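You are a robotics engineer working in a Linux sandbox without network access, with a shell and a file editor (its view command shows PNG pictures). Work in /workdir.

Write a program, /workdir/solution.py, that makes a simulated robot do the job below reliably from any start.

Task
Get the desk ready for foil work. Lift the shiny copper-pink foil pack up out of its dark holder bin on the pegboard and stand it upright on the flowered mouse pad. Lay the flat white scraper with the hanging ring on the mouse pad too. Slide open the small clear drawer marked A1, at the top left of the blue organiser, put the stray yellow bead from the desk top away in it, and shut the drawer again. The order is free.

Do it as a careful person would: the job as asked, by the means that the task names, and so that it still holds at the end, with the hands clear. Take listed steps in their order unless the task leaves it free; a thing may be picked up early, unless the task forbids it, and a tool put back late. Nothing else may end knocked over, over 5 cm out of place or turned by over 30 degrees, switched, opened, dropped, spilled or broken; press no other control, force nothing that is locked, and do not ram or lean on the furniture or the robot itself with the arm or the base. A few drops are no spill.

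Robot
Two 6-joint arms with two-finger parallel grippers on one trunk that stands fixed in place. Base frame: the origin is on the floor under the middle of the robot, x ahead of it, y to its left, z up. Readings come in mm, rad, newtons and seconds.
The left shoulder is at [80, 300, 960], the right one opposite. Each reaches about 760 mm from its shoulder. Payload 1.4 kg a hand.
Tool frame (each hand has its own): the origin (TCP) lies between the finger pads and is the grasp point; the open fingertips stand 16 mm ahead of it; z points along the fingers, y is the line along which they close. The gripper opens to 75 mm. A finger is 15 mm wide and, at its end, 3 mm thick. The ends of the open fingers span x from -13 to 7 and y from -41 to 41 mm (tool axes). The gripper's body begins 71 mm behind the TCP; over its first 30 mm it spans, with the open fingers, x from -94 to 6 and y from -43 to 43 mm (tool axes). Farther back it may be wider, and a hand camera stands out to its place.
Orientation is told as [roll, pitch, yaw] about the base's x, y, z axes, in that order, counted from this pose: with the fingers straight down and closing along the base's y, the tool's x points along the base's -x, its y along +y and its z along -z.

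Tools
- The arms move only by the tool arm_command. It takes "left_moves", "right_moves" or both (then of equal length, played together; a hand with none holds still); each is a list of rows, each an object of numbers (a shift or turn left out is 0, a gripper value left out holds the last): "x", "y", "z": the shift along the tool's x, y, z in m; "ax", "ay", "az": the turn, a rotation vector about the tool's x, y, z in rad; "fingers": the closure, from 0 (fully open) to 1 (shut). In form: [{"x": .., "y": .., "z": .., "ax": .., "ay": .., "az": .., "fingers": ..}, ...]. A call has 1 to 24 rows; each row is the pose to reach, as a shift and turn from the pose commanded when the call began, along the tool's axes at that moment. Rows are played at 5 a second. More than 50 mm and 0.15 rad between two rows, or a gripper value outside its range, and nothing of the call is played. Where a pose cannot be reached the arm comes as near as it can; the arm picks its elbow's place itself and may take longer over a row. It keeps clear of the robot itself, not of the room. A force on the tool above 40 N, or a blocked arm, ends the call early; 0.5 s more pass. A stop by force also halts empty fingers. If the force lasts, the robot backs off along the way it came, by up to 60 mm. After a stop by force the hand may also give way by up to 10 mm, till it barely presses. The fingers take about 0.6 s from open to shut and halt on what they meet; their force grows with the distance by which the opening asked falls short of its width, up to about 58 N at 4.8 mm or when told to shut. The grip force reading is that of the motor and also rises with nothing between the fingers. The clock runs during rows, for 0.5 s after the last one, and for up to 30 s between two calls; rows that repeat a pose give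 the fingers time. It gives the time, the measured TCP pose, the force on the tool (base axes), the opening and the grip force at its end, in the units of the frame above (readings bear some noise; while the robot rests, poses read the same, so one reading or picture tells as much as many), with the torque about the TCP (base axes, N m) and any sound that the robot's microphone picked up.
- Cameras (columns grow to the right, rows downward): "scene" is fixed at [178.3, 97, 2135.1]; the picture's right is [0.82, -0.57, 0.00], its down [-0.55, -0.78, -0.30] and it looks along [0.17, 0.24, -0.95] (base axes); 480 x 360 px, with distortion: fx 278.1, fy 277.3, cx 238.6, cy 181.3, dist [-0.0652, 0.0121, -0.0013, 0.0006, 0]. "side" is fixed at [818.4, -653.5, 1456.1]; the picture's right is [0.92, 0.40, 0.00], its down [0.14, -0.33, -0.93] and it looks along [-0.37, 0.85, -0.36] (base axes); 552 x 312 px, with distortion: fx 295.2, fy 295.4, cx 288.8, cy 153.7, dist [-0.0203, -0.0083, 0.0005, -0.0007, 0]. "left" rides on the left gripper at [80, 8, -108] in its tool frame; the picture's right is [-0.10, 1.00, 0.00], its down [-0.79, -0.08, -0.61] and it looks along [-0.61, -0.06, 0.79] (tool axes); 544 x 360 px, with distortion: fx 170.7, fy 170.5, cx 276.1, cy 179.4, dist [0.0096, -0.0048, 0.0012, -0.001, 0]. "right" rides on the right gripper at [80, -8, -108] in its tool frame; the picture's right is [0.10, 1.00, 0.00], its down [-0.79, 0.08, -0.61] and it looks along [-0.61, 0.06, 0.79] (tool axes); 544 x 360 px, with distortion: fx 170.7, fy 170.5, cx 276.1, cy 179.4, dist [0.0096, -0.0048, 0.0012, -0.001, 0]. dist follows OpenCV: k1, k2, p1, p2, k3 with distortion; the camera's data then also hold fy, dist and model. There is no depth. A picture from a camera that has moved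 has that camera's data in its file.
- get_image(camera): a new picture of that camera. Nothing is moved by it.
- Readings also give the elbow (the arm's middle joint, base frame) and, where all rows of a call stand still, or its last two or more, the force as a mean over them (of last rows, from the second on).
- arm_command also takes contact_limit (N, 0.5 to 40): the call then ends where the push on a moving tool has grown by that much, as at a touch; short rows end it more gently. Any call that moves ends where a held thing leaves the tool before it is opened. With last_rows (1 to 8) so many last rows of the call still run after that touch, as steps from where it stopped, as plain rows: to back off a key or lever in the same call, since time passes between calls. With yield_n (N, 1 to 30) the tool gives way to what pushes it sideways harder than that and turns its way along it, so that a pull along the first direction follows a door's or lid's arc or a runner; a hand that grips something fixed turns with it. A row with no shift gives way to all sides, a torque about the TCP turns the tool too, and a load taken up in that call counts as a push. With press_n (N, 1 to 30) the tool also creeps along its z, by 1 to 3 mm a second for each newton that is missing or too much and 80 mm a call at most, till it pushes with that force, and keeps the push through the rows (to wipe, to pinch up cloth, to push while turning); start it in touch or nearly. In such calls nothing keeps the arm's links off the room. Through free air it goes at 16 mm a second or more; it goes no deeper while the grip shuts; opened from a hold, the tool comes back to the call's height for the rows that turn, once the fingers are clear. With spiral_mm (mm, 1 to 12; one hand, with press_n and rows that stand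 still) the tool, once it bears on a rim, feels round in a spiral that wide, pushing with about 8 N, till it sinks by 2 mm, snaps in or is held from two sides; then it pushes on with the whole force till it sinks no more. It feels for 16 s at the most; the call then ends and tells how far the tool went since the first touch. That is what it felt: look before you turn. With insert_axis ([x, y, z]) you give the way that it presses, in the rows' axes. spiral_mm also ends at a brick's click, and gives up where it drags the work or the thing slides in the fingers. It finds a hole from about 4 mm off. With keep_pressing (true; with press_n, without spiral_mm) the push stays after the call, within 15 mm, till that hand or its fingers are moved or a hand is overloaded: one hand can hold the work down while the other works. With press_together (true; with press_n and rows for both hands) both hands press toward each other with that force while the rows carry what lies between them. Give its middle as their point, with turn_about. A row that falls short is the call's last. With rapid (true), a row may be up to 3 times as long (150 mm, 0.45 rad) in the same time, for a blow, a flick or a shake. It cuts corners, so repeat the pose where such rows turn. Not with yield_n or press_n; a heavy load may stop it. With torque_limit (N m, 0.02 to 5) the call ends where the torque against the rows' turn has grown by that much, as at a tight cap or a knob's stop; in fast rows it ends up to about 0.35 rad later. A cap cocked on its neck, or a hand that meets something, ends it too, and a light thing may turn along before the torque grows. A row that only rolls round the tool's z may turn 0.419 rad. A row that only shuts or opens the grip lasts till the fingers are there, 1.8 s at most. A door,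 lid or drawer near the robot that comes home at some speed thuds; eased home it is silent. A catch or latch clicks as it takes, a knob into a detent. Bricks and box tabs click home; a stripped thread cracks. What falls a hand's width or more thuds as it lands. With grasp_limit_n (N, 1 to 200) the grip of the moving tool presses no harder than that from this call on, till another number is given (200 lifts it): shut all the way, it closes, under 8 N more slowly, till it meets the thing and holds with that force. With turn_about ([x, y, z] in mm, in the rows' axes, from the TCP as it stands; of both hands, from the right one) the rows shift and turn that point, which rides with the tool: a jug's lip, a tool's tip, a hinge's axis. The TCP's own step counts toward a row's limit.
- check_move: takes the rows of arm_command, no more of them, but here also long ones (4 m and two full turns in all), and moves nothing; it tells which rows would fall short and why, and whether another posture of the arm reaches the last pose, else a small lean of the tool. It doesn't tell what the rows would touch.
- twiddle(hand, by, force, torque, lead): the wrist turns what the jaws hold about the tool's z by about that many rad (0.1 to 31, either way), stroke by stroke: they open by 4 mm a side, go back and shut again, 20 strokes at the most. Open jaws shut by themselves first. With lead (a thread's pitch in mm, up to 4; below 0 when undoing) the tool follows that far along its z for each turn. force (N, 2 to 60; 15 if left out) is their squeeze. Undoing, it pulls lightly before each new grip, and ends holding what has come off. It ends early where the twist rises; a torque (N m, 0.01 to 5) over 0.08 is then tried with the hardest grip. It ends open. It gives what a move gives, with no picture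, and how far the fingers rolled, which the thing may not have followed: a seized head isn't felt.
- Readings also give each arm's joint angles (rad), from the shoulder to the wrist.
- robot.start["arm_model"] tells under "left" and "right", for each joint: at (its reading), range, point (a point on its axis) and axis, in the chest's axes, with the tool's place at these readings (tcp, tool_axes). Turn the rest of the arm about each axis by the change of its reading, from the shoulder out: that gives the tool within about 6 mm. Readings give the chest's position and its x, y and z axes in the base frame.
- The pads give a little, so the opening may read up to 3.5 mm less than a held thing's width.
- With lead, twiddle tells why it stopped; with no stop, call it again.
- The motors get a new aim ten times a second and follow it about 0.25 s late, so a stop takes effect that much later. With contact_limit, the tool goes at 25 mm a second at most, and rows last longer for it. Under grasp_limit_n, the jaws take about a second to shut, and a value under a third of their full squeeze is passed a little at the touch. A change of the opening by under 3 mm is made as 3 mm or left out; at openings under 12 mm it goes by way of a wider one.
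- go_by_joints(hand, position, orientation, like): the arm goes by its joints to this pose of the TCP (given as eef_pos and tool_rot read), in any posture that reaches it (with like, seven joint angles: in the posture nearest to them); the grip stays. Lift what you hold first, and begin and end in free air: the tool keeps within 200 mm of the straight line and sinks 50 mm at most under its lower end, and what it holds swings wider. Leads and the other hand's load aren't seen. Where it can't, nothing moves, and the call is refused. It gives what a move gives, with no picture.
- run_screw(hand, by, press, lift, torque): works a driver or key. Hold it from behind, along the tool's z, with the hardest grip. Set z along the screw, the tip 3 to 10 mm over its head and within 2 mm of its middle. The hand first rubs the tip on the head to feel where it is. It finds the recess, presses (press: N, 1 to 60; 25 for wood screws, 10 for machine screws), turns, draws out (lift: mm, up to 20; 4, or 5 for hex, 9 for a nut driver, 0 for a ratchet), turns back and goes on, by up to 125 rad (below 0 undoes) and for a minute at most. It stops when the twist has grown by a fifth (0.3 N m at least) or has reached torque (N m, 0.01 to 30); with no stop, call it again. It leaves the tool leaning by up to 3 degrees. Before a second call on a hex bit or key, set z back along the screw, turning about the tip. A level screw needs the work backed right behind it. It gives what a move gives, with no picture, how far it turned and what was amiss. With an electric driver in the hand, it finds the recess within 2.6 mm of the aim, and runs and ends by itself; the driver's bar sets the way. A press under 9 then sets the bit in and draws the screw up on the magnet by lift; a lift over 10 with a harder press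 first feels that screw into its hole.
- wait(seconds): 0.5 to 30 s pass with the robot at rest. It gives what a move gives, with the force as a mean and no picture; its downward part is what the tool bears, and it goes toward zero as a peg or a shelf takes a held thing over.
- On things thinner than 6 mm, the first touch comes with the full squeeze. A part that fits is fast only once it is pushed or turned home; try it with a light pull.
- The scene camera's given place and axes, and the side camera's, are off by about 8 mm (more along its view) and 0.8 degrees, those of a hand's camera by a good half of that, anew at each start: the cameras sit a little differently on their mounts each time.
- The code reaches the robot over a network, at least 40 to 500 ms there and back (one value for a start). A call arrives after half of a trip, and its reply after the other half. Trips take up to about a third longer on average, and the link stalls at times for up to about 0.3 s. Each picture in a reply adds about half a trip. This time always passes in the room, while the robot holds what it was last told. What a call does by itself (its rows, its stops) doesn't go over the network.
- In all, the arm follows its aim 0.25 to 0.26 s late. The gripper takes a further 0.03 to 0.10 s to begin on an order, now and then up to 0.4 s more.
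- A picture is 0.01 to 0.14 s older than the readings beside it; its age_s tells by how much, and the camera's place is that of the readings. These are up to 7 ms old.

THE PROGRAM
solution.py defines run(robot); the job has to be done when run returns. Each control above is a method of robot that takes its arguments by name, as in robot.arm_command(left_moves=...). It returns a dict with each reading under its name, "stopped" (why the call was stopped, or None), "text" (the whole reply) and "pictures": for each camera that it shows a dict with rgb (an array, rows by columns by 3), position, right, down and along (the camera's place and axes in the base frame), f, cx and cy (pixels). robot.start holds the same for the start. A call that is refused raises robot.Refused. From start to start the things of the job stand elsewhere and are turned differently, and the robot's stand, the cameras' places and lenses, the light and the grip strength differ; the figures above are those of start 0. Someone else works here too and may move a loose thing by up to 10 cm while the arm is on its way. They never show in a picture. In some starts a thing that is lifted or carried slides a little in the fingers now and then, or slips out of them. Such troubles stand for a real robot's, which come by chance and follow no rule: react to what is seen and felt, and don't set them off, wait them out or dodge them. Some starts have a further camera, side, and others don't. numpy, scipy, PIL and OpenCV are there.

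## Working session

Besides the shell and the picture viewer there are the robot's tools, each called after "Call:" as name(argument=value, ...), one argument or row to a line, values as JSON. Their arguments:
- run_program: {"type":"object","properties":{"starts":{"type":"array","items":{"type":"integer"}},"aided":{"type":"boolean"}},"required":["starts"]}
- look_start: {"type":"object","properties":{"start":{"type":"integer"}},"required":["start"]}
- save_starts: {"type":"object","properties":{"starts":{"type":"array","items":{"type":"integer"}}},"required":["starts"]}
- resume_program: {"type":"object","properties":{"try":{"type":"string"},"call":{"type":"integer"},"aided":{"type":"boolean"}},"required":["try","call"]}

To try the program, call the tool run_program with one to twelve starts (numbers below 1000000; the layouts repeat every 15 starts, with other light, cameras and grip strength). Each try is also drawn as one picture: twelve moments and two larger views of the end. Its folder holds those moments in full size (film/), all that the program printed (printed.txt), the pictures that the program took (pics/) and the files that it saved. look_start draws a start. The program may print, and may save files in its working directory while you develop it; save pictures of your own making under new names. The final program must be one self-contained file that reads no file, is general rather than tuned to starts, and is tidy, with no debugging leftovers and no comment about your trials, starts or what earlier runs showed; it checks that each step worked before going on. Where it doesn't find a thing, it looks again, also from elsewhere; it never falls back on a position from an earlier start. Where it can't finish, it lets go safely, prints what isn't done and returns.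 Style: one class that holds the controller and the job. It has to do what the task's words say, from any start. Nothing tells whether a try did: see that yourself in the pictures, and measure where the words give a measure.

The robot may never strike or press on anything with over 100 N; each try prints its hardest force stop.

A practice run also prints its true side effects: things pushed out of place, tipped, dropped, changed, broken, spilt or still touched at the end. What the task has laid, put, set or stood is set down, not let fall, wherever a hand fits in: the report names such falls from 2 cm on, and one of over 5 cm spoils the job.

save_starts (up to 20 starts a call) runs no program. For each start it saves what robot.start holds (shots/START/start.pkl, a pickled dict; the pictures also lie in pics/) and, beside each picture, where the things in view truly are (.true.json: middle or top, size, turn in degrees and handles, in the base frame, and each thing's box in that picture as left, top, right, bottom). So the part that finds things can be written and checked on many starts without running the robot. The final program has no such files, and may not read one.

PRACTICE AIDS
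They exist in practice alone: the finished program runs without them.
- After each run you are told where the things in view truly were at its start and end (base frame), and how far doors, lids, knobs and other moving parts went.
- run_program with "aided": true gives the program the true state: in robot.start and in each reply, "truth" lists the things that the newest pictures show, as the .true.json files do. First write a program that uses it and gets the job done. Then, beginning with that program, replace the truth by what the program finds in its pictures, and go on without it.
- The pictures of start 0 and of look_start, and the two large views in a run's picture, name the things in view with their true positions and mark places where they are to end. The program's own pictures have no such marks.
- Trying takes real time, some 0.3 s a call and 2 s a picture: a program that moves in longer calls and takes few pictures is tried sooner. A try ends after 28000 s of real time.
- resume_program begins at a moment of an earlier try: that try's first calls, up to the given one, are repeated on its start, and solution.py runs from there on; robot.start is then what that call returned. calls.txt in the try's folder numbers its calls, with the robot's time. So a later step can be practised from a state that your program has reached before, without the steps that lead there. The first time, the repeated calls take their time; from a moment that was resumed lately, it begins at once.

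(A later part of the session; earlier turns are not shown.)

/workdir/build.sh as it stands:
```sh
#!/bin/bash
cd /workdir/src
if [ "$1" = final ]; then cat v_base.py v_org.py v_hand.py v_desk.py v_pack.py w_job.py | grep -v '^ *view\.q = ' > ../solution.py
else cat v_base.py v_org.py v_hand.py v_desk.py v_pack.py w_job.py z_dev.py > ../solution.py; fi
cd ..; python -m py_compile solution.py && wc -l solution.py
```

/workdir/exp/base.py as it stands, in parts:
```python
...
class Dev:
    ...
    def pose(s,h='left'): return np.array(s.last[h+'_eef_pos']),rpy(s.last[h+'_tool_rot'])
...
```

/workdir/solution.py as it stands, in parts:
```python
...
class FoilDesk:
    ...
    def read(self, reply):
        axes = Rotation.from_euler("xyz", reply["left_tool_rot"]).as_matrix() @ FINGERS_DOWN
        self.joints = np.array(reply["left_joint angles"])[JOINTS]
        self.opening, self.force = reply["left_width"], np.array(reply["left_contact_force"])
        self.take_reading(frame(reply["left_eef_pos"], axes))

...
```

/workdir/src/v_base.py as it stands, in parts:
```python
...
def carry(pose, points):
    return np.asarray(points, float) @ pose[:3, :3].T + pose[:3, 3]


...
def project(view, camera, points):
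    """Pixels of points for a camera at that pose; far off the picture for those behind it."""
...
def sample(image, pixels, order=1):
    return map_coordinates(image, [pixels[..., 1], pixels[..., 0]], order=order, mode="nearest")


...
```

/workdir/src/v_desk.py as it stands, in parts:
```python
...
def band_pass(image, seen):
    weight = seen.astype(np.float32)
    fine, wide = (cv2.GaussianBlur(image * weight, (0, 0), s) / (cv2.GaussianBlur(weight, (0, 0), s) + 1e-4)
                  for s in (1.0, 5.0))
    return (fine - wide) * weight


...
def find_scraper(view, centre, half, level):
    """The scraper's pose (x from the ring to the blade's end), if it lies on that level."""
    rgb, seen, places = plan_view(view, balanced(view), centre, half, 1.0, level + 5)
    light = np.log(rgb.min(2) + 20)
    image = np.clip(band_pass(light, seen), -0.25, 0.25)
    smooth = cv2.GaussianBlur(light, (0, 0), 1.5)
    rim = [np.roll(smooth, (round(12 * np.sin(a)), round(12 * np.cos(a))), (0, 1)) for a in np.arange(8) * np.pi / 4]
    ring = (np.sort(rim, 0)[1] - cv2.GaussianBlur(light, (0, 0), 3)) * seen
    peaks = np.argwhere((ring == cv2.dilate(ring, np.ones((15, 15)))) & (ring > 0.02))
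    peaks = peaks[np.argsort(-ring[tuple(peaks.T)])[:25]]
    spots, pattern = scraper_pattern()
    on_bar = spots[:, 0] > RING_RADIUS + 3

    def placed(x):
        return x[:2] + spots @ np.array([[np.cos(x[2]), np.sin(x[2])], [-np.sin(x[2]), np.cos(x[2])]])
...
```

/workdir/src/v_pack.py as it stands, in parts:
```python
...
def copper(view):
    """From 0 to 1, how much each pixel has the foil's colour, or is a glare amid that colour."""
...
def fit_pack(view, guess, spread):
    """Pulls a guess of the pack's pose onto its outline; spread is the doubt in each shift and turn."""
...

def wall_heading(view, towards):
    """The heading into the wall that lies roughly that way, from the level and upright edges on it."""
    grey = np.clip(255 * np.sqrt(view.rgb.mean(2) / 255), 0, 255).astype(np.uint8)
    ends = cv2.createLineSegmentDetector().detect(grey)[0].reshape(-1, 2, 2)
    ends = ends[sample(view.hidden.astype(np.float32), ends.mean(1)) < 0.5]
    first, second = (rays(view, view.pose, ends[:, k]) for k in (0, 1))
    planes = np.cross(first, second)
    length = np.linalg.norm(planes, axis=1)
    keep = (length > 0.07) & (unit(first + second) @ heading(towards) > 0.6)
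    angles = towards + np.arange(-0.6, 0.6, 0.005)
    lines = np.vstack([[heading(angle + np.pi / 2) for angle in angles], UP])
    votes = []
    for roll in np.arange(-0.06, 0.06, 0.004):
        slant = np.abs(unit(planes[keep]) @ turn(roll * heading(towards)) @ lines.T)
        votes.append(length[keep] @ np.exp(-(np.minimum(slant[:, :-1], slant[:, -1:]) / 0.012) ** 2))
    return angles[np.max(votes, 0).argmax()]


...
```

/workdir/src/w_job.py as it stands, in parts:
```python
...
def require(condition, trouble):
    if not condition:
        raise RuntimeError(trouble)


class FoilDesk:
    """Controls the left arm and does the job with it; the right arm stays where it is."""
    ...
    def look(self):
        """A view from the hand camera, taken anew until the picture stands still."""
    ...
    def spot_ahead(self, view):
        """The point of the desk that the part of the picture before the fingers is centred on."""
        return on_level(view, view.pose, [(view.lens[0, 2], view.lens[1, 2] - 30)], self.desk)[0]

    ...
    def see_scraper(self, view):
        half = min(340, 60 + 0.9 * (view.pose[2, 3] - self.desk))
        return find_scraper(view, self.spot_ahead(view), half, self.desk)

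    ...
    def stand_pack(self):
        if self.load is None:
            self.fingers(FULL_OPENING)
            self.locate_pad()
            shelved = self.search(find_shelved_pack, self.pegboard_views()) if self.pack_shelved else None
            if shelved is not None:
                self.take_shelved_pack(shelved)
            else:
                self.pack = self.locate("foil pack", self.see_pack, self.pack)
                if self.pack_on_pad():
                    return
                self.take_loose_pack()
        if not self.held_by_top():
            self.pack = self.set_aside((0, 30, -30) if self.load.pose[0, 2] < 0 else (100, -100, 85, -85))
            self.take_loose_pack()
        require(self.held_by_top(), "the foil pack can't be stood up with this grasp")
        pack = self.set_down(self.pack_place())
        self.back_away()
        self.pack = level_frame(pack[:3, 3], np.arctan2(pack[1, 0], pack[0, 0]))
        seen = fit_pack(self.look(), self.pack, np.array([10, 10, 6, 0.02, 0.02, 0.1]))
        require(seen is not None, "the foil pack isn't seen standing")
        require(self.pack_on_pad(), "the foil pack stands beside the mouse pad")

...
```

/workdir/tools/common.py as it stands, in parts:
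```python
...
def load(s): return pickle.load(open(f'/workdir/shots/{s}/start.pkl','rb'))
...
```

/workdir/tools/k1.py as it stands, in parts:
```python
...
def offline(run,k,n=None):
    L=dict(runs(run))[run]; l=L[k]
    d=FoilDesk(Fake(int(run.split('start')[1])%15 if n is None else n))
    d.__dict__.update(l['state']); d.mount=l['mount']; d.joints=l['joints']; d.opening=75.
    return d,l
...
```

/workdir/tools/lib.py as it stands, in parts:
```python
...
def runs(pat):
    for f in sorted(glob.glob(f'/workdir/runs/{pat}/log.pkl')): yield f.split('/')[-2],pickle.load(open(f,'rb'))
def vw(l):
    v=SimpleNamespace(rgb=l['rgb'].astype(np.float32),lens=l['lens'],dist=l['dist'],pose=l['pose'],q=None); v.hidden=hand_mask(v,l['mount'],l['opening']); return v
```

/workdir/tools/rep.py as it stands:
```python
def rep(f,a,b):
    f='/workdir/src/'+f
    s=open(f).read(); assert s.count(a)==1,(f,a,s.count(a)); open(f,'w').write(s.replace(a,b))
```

View /workdir/v/a.png

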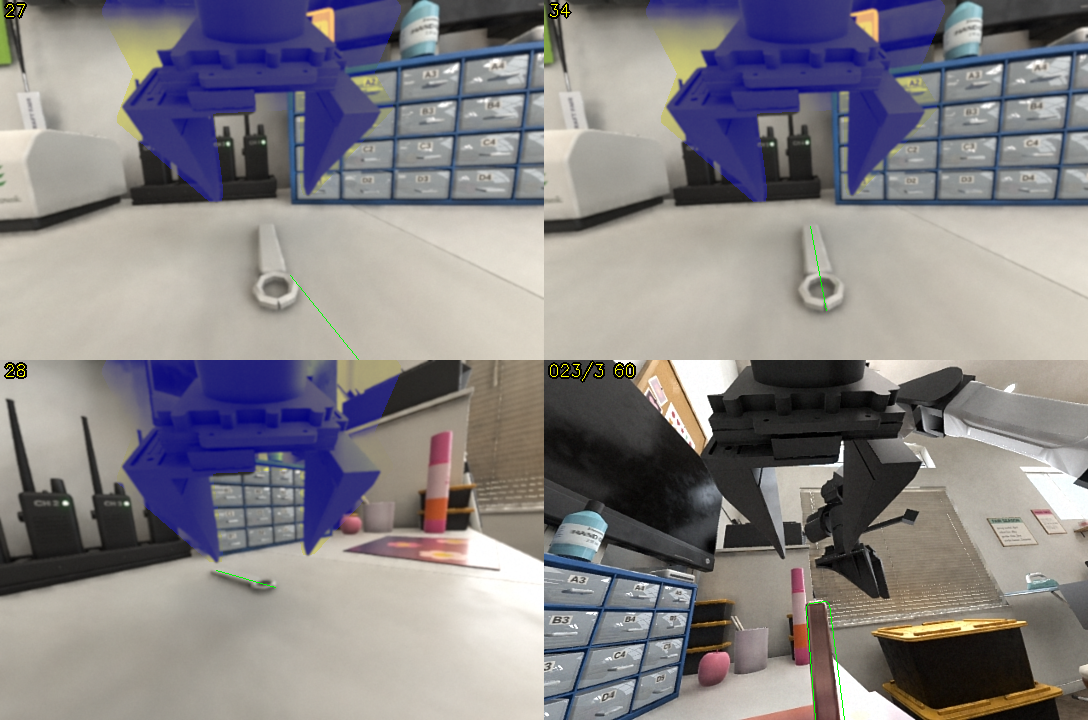

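```bash
cd /workdir/tools; grep -n "def band_pass" -A7 ../src/v_*.py; python - <<'E'
from k1 import *
for k in (27,29,31,34):
    d,l=offline('032_start320',k); v=vw(l); half=min(340, 60 + 0.9 * (v.pose[2, 3] - d.desk)); c=d.spot_ahead(v); print(k,'window x',round(c[0]-half),round(c[0]+half),'y',round(c[1]-half),round(c[1]+half),'ring at ~(470,188)')
E
cat > k11.py <<'E'
from k1 import *
import sys
cv2.setNumThreads(1)
out={}
for pat in sys.argv[2:]:
  for name,L in runs(pat):
    for k,l in enumerate(L):
        st=l['state']
        if st['scraper'] is None or st['load'] is not None or st['desk'] is None: continue
        if np.linalg.norm(l['tool'][:3,3]-st['scraper'][:3,3])>215 or st['pack'] is not None or st['drawer_out']>3: continue
        d=FoilDesk.__new__(FoilDesk); d.__dict__.update(st); v=vw(l); t=time.time(); s=d.see_scraper(v)
        out[name[:3]+'/'+name[9:],k]=(None if s is None else s[:3,3],v.q,st['scraper'][:3,3],l['tag'][:5],time.time()-t)
pickle.dump(out,open(sys.argv[1],'wb'))
E
(OMP_NUM_THREADS=1 timeout 500 python k11.py /tmp/s0a.pkl '032_*' '024_*' & OMP_NUM_THREADS=1 timeout 500 python k11.py /tmp/s0b.pkl '030_*' '016_*'; wait); ls -la /tmp/s0?.pkl
```

```text
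../src/v_desk.py:116:def band_pass(image, seen):
../src/v_desk.py-117-    weight = seen.astype(np.float32)
../src/v_desk.py-118-    fine, wide = (cv2.GaussianBlur(image * weight, (0, 0), s) / (cv2.GaussianBlur(weight, (0, 0), s) + 1e-4)
../src/v_desk.py-119-                  for s in (1.0, 5.0))
../src/v_desk.py-120-    return (fine - wide) * weight
../src/v_desk.py-121-
../src/v_desk.py-122-
../src/v_desk.py-123-def scraper_pattern():
27 window x 459 736 y 165 442 ring at ~(470,188)
29 window x 458 734 y 156 432 ring at ~(470,188)
31 window x 460 734 y 159 433 ring at ~(470,188)
34 window x 462 738 y 168 444 ring at ~(470,188)
-rw-r--r-- 1 agent agent 17594 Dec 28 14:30 /tmp/s0a.pkl
-rw-r--r-- 1 agent agent 22720 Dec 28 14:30 /tmp/s0b.pkl
```

```bash
cd /workdir/tools; python - <<'E'
from rep import rep
rep('v_desk.py','''    image = np.clip(band_pass(light, seen), -0.25, 0.25)
''','''    image = np.clip(band_pass(light, seen), -0.25, 0.25)
    image[[0, -1]] = image[:, [0, -1]] = 0
''')
rep('w_job.py','half = min(340, 60 + 0.9 * (view.pose[2, 3] - self.desk))','half = min(340, 100 + 0.8 * (view.pose[2, 3] - self.desk))')
rep('v_pack.py','''def wall_heading(view, towards):''','''def pack_stands(view, pose):
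    """Whether foil fills the upper part of the pack's outline at that pose."""
    points = [(x, 0, z) for x in range(-18, 19, 9) for z in range(15, 56, 10)]
    return sample(copper(view), project(view, view.pose, carry(pose, points))).mean() > 0.68


def wall_heading(view, towards):''')
rep('w_job.py','''        seen = fit_pack(self.look(), self.pack, np.array([10, 10, 6, 0.02, 0.02, 0.1]))
        require(seen is not None, "the foil pack isn't seen standing")
''','''        require(pack_stands(self.look(), self.pack), "the foil pack isn't seen standing")
''')
E
(OMP_NUM_THREADS=1 timeout 500 python k11.py /tmp/s1a.pkl '032_*' '024_*' & OMP_NUM_THREADS=1 timeout 500 python k11.py /tmp/s1b.pkl '030_*' '016_*'; wait); python - <<'E'
import pickle,numpy as np
A={**pickle.load(open('/tmp/s0a.pkl','rb')),**pickle.load(open('/tmp/s0b.pkl','rb'))}; B={**pickle.load(open('/tmp/s1a.pkl','rb')),**pickle.load(open('/tmp/s1b.pkl','rb'))}
print(len(A),sum(a[0] is not None for a in A.values()),sum(b[0] is not None for b in B.values()))
for k in A:
    a,b=A[k],B[k]
    if (a[0] is None)!=(b[0] is None) or (a[0] is not None and np.linalg.norm(a[0]-b[0])>2): print(k,a[3],None if a[0] is None else a[0].round(),a[1],'->',None if b[0] is None else b[0].round(),b[1],'state',a[2].round())
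print([(k,b[3]) for k,b in B.items() if b[0] is None and b[3][:4] in('hove','pick')])
E
```

```text
253 214 214
('032/320', 27) hover [428. 188. 735.] 0.75 -> [501. 218. 735.] 0.81 state [502. 224. 735.]
('032/320', 29) hover [428. 190. 735.] 0.66 -> [501. 220. 735.] 0.79 state [502. 224. 735.]
('032/320', 31) hover [429. 190. 735.] 0.76 -> [502. 220. 735.] 0.79 state [502. 224. 735.]
[(('032/320', 35), 'pick:'), (('024/305', 25), 'pick:'), (('030/310', 27), 'pick:'), (('016/200', 25), 'pick:'), (('016/201', 29), 'pick:'), (('016/206', 26), 'pick:')]
```

```bash
cd /workdir && ./build.sh final && awk 'length>120' solution.py; python - <<'E'
import ast,builtins,symtable,re
src=open('/workdir/solution.py').read(); t=ast.parse(src)
st=symtable.symtable(src,'s','exec'); top={s.get_name() for s in st.get_symbols() if s.is_assigned() or s.is_imported() or s.is_namespace()}
def walk(x):
    for s in x.get_symbols():
        if s.is_global() and s.is_referenced() and s.get_name() not in top and not hasattr(builtins,s.get_name()): print('undefined',x.get_name(),s.get_name())
    for c in x.get_children(): walk(c)
walk(st)
names=[n.name for n in ast.walk(t) if isinstance(n,ast.FunctionDef)]+list(top)
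print('used once:',[n for n in set(names) if len(re.findall(r'\b'+n+r'\b',src))<2])
for f in [n for n in ast.walk(t) if isinstance(n,ast.FunctionDef)]:
    load={n.id for n in ast.walk(f) if isinstance(n,ast.Name) and isinstance(n.ctx,ast.Load)}
    store={n.id for n in ast.walk(f) if isinstance(n,ast.Name) and isinstance(n.ctx,ast.Store)}|{a.arg for a in f.args.args}
    if store-load-{'_','self'}: print('unused in',f.name,store-load-{'_','self'})
print([n.name for n in t.body if isinstance(n,ast.ClassDef)])
E
grep -n "#" solution.py; grep -n -i "open(\|pickle\|truth\|\.q\b\|print(" solution.py; cat src/v_org.py src/v_hand.py | grep -v '^ *view\.q = '
```

```text
1568 solution.py
used once: ['__init__']
['FoilDesk']
116:# The organiser's own frame: origin at the top left inner corner of its front, x to the right, y into it, z up.
252:# The marking "A1" on the drawer's front: its middle with the drawer shut, and its strokes.
276:# The outline of an open finger as the hand camera sees it (tool frame): down the inner face and up the back.
568:# Half the foil pack's width, thickness and height; its frame has z along its height.
570:FOIL_FRINGE = 1.0  # pixels by which the foil's colour falls short of its outline
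759:# Drawer A1 in the organiser's frame, and how high the top of its row lies over the desk.
762:# Also in the organiser's frame: where the plotter's side of the desk begins, and a bare spot to rest things on.
764:# Half sizes, and the squeeze in newtons for small hard things and for the foil.
845:    # Moving
1033:    # Seeing
1175:    # Picking things off the desk
1260:    # The drawer and the bead
1357:    # The scraper
1403:    # The foil pack
1525:    # The job
1073:        """Finds the organiser, and learns from several views of its grid how the readings differ from the truth."""
1531:            print(f"{step.__name__}: {trouble}")
1552:            print("Not done: the whole job, as the organiser wasn't found.")
1564:        print(f"Not done: {', '.join(missing)}." if missing else "The desk is ready.")


# The organiser's own frame: origin at the top left inner corner of its front, x to the right, y into it, z up.
CELL = np.array([75.5, 49.25])
COLUMNS, ROWS, RIM = 5, 4, 9.0


def grid_bars():
    """Points on the thin bars between the drawers, with the bars' directions."""
    bars = [(c, r + t, 0, 1) for c in range(1, COLUMNS) for r in range(ROWS) for t in (0.25, 0.5, 0.75)]
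    bars += [(c + t, r, 1, 0) for r in range(1, ROWS) for c in range(COLUMNS) for t in (0.15, 0.3, 0.7, 0.85)]
    bars = np.array(bars, float)
    return on_front(bars[:, :2]), np.column_stack([bars[:, 2], 0 * bars[:, 2], bars[:, 3]])


def on_front(cells):
    cells = np.asarray(cells, float)
    return np.column_stack([cells[:, 0] * CELL[0], np.zeros(len(cells)), -cells[:, 1] * CELL[1]])


def blueness(view):
    red, blue = view.rgb[..., 0], view.rgb[..., 2]
    return (blue - red) / (blue + red + 25)


def drawer_fronts(view, level):
    """Middles and areas of the pale patches that blue surrounds."""
    blue = cv2.GaussianBlur(blueness(view), (0, 0), 0.7)
    bars = (cv2.morphologyEx(blue, cv2.MORPH_TOPHAT, np.ones((7, 7))) > level) | (blue > 0.22)
    bars = cv2.dilate(bars.astype(np.uint8), np.ones((3, 3)))
    red = cv2.GaussianBlur(view.rgb[..., 0], (0, 0), 0.7)
    middles, areas = [], []
    for outline in outlines((bars == 0) & (red > 45), 30):
        hull = cv2.moments(cv2.convexHull(outline))
        if hull["m00"] < min(9000, 1.4 * cv2.contourArea(outline)):
            middles.append((hull["m10"] / hull["m00"], hull["m01"] / hull["m00"]))
            areas.append(hull["m00"])
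    return np.array(middles).reshape(-1, 2), np.array(areas)


def grow_grid(view, middles, areas, seed):
    """Whole-number grid places of the fronts that line up with the seed's neighbours."""
    way = rays(view, view.pose, middles)
    down = unit(way[seed] * way[seed, 2] - UP)
    right = np.cross(down, way[seed])
    offset = (way - way[seed]) @ np.column_stack([right, down])
    alike = (areas > 0.5 * areas[seed]) & (areas < 2 * areas[seed])
    alike[seed] = False
    gap = np.linalg.norm(offset, axis=1) + 1e-9
    block = [seed]
    for axis in (0, 1):
        ahead = np.flatnonzero(alike & (offset[:, axis] > 0.8 * gap))
        if not len(ahead):
            return None
        block.append(ahead[gap[ahead].argmin()])
    miss = np.linalg.norm(middles - (middles[block[1]] + middles[block[2]] - middles[seed]), axis=1)
    block.append(miss.argmin())
    if miss.min() > 0.35 * np.sqrt(areas[seed]) or len(set(block)) < 4:
        return None
    places = np.array([[0, 0], [1, 0], [0, 1], [1, 1]], float)
    for reach in (2, 3, 4, 4):
        mapping = cv2.findHomography(middles[block], places)[0]
        if mapping is None:
            return None
        spots = cv2.perspectiveTransform(middles[None], mapping)[0]
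        block = np.flatnonzero((np.abs(spots - spots.round()).max(1) < 0.13) & (np.abs(spots - 0.5).max(1) < reach))
        places = spots[block].round()
        if len(block) < 4:
            return None
    return (middles[block], places - places.min(0)) if len(block) >= 6 else None


def front_score(view, camera):
    """How well the blue rim, and the lack of blue just outside it, agree with this camera pose."""
    blue = blueness(view)
    score = 0.0
    for out, sign in ((RIM / 2, 1), (RIM + 22, -1), (CELL[1], -0.5)):
        a, b = out / CELL
        ring = [(c, r) for c in np.arange(0.25, COLUMNS, 0.25) for r in (-b, ROWS + b)]
        ring += [(c, r) for r in np.arange(0.2, ROWS, 0.2) for c in (-a, COLUMNS + a)]
        pixels = project(view, camera, on_front(ring))
        score += sign * np.sum((sample(blue, pixels) > 0.2) & in_picture(view, pixels))
    return score


def fit_organiser(view, camera, reach=(4, 2.5, 2, 1.5)):
    """Pulls a guess of the camera's pose in the organiser's frame onto the bars; None if they aren't there."""
    ridge = view.rgb[..., 2] - view.rgb[..., 0]
    blue = blueness(view)
    points, tangents = grid_bars()
    for span in reach:
        pixels, across = normals(view, camera, points, tangents)
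        steps = np.arange(-span, span + 0.01, 0.125)
        lines = pixels[:, None] + across[:, None] * steps[:, None]
        profile = sample(ridge, lines, 3)
        best = profile.argmax(1)
        seen = pixels + across * steps[best, None]
        good = in_picture(view, pixels) & (best > 0) & (best < len(steps) - 1) & (sample(blue, seen) > 0.04)
        good &= profile.max(1) - np.maximum(profile[:, 0], profile[:, -1]) > 1.5
        if good.sum() < 35:
            return None

        def misses(change):
            return np.sum((project(view, nudged(camera, change), points[good]) - seen[good]) * across[good], 1)

        fit = least_squares(misses, np.zeros(6), loss="soft_l1", f_scale=0.25, x_scale=[1, 1, 1, 0.005, 0.005, 0.005])
        camera = nudged(camera, fit.x)
    close = np.abs(fit.fun) < 0.5
    upright = tangents[good, 2] > 0
    if min(np.sum(close & upright), np.sum(close & ~upright)) < 14 or close.mean() < 0.7:
        return None
    return camera


def find_organiser(view):
    """The camera's pose in the organiser's frame, with no guess to begin from."""
    for level in (0.06, 0.04, 0.09, 0.028):
        middles, areas = drawer_fronts(view, level)
        grids = [g for g in (grow_grid(view, middles, areas, k) for k in range(len(areas))) if g is not None]
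        grids = [g for g in grids if g[1][:, 0].max() < COLUMNS and g[1][:, 1].max() < ROWS]
        if not grids:
            continue
        pixels, places = max(grids, key=lambda g: len(g[0]))
        ok, spin, shift = cv2.solvePnP(on_front(places + 0.5), pixels, view.lens, view.dist, flags=cv2.SOLVEPNP_SQPNP)
        if not ok:
            continue
        camera = inverse(frame(shift.ravel(), turn(spin.ravel())))
        camera = fit_organiser(view, camera)
        if camera is None or (view.pose @ inverse(camera))[2, 2] < np.cos(0.25):
            continue
        spare = (COLUMNS - int(places[:, 0].max()), ROWS - int(places[:, 1].max()))
        guesses = [frame(camera[:3, 3] + on_front([cell])[0], camera[:3, :3]) for cell in np.ndindex(*spare)]
        camera = max(guesses, key=lambda guess: front_score(view, guess))
        if front_score(view, camera) > 12:
            return fit_organiser(view, camera)
    return None


# The marking "A1" on the drawer's front: its middle with the drawer shut, and its strokes.
LABEL = np.array([37.8, -0.9, -15.3])
STROKES = np.array([(-6.4, -3.5, -3.4, 3.3), (-3.4, 3.3, -0.4, -3.5), (-5.2, -1.5, -1.6, -1.5),
                    (2.0, 2.0, 4.1, 3.3), (4.1, 3.3, 4.1, -3.4), (1.9, -3.4, 6.2, -3.4)])


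def drawer_travel(view, camera):
    """How far the marking A1 stands out from its shut place, for a camera above it; None if it isn't seen."""
    spots = np.array(list(np.ndindex(27, 17))) * 0.65 - [8.55, 5.3]
    ink = np.vstack([np.linspace(stroke[:2], stroke[2:], 20) for stroke in STROKES])
    pattern = -np.exp(-(np.linalg.norm(spots[:, None] - ink, axis=2).min(1) / 1.3) ** 2)
    pattern = unit(pattern - pattern.mean())
    places = LABEL + np.insert(spots, 1, 0, axis=1)
    outs = np.arange(-6, 108, 0.25)
    likeness = []
    for aside in (-1.5, -0.75, 0, 0.75, 1.5):
        pixels = project(view, camera, places + np.outer(outs, [0, -1, 0])[:, None] + [aside, 0, 0])
        values = sample(view.rgb.mean(2), pixels)
        values -= values.mean(1, keepdims=True)
        likeness.append(values @ pattern / (np.linalg.norm(values, axis=1) + 20))
    likeness = np.max(likeness, 0)
    return outs[likeness.argmax()] if likeness.max() > 0.55 else None


# The outline of an open finger as the hand camera sees it (tool frame): down the inner face and up the back.
FINGER = np.array([
    (-22, 38.6, -5.3), (-18.7, 38.6, -0.5), (-14.9, 38.6, 4.5), (-12.1, 38.6, 8.4), (-8.9, 38.6, 11.4),
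    (-6.1, 38.6, 13.9), (-3.5, 38.6, 16), (0.3, 38.6, 16.1), (3.7, 38.6, 16.1),
    (6.8, 41.9, 11.2), (6.8, 42.7, 6.5), (6.8, 43.7, 0.7), (6.8, 44.7, -4.9), (6.8, 45.6, -9.9),
    (6.8, 47.6, -16), (6.8, 49.9, -21.5), (6.8, 53, -28.7), (6.8, 55.7, -35)])


def finger_edges():
    inner, back = FINGER[:9], FINGER[9:]
    points = np.vstack([(inner[1:] + inner[:-1]) / 2, (back[1:] + back[:-1]) / 2])
    tangents = unit(np.vstack([np.diff(inner, axis=0), np.diff(back, axis=0)]))
    mirror = np.array([1, -1, 1])
    return np.vstack([points, points * mirror]), np.vstack([tangents, -tangents * mirror])


def edge_steps(image, pixels, across, span, least):
    """Along each normal, where the image rises most steeply, and whether that is a clear edge."""
    steps = np.arange(-span, span + 0.01, 0.125)
    lines = pixels[:, None] + across[:, None] * steps[:, None]
    rise = sample(image, lines + 0.8 * across[:, None]) - sample(image, lines - 0.8 * across[:, None])
    best = rise.argmax(1)
    weight = np.maximum(rise - 0.7 * rise.max(1, keepdims=True), 0) * (np.abs(steps - steps[best, None]) < 1.5) + 1e-9
    middle = weight @ steps / weight.sum(1)
    return pixels + across * middle[:, None], (rise.max(1) > least) & (best > 0) & (best < len(steps) - 1)


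def fit_mount(views, nominal):
    """The camera's pose in the tool frame that puts the open fingers where the pictures show them."""
    view = views[0]
    image = np.mean([np.log(v.rgb.mean(2) + 20) for v in views], 0)
    points, tangents = finger_edges()
    scale = np.array([4, 4, 4, 0.008, 0.008, 0.008])

    def contrast(change):
        pixels, across = normals(view, nudged(nominal, change * scale), points, tangents)
        return np.clip(sample(image, pixels + 2 * across) - sample(image, pixels - 2 * across), -0.3, 0.3).sum()

    shifts = np.array(list(np.ndindex(21, 21, 5))) * [1.5, 1.5, 5] - [15, 15, 10]
    change = max((np.r_[nominal[:3, :3] @ shift / 4, 0, 0, 0] for shift in shifts), key=contrast)
    for span in (3, 2, 1.5):
        pixels, across = normals(view, nudged(nominal, change * scale), points, tangents)
        seen, good = edge_steps(image, pixels, across, span, 0.06)

        def misses(x):
            off = np.sum((project(view, nudged(nominal, x * scale), points) - seen) * across, 1)
            return np.r_[off[good] / 0.3, x]

        fit = least_squares(misses, change, loss="soft_l1")
        change = fit.x
    return nudged(nominal, change * scale) if np.sum(np.abs(fit.fun[:-6]) < 2) > 0.75 * len(points) else None


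JOINTS = [0, 1, 3, 4, 5, 6]


def make_chain(model, chest):
    return SimpleNamespace(
        rest=np.array(model["at"])[JOINTS], limits=np.array(model["range"])[JOINTS].T,
        points=np.array(model["point"])[JOINTS] + chest, axes=unit(np.array(model["axis"])[JOINTS]),
        tool=frame(np.array(model["tcp"]) + chest, Rotation.from_matrix(np.transpose(model["tool_axes"])).as_matrix()))


def links(chain, joints):
    """The tool's pose, and a point and the direction of each joint's axis."""
    pose, points, axes = np.eye(4), [], []
    for point, axis, spin in zip(chain.points, chain.axes, turn(chain.axes * (joints - chain.rest)[:, None])):
        points.append(carry(pose, point))
        axes.append(pose[:3, :3] @ axis)
        pose = pose @ frame(point - spin @ point, spin)
    return pose @ chain.tool, np.array(points), np.array(axes)


def forward(chain, joints):
    return links(chain, joints)[0]


def difference(goal, pose):
    return np.r_[goal[:3, 3] - pose[:3, 3], turn_of(goal[:3, :3] @ pose[:3, :3].T)]


def solve(chain, goal, joints, offsets=0.0, margin=0.03):
    """Joint readings that bring the tool nearest to the goal, and by how many mm they miss it."""
    low, high = chain.limits[0] + margin * np.array([1, 1, 7, 1, 1, 1]), chain.limits[1] - margin
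    for _ in range(40):
        pose, points, axes = links(chain, joints + offsets)
        error = difference(goal, pose) * [1, 1, 1, 200, 200, 200]
        if np.abs(error).max() < 0.05:
            break
        slopes = np.vstack([np.cross(axes, pose[:3, 3] - points).T, 200 * axes.T])
        for _ in range(2):
            step = slopes.T @ np.linalg.solve(slopes @ slopes.T + 30 * np.eye(6), error)
            slopes[:, ((joints <= low) & (step < 0)) | ((joints >= high) & (step > 0))] = 0
        joints = np.clip(joints + step * min(1, 0.3 / max(np.abs(step).max(), 1e-9)), low, high)
    return joints, np.linalg.norm(error)


def heading(angle):
    return np.array([np.cos(angle), np.sin(angle), 0.0])


def level_frame(position, angle):
    return frame(position, turn(angle * UP))


def fit_offsets(chain, mount, sightings):
    """Joint offsets and the organiser's pose from (joint readings, camera in the organiser's frame) pairs."""
    tools = [camera @ inverse(mount) for _, camera in sightings]
    first = forward(chain, sightings[0][0]) @ inverse(tools[0])
    start = np.r_[np.zeros(6), first[:3, 3], np.arctan2(first[1, 0], first[0, 0])]

    def misses(x):
        organiser = level_frame(x[6:9], x[9])
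        errors, shifts = [], []
        for (joints, _), tool in zip(sightings, tools):
            true = forward(chain, joints + x[:6])
            errors.append(difference(organiser @ tool, true) / [2, 2, 2, 0.005, 0.005, 0.005])
            shifts.append(true[:3, 3] - forward(chain, joints)[:3, 3])
        return np.r_[np.ravel(errors), x[:6] / [0.01, 0.05, 0.05, 0.05, 0.04, 0.05], np.mean(shifts, 0) / 6]

    x = least_squares(misses, start, loss="soft_l1", x_scale=[0.01] * 6 + [3, 3, 3, 0.01]).x
    return x[:6], level_frame(x[6:9], x[9])
```

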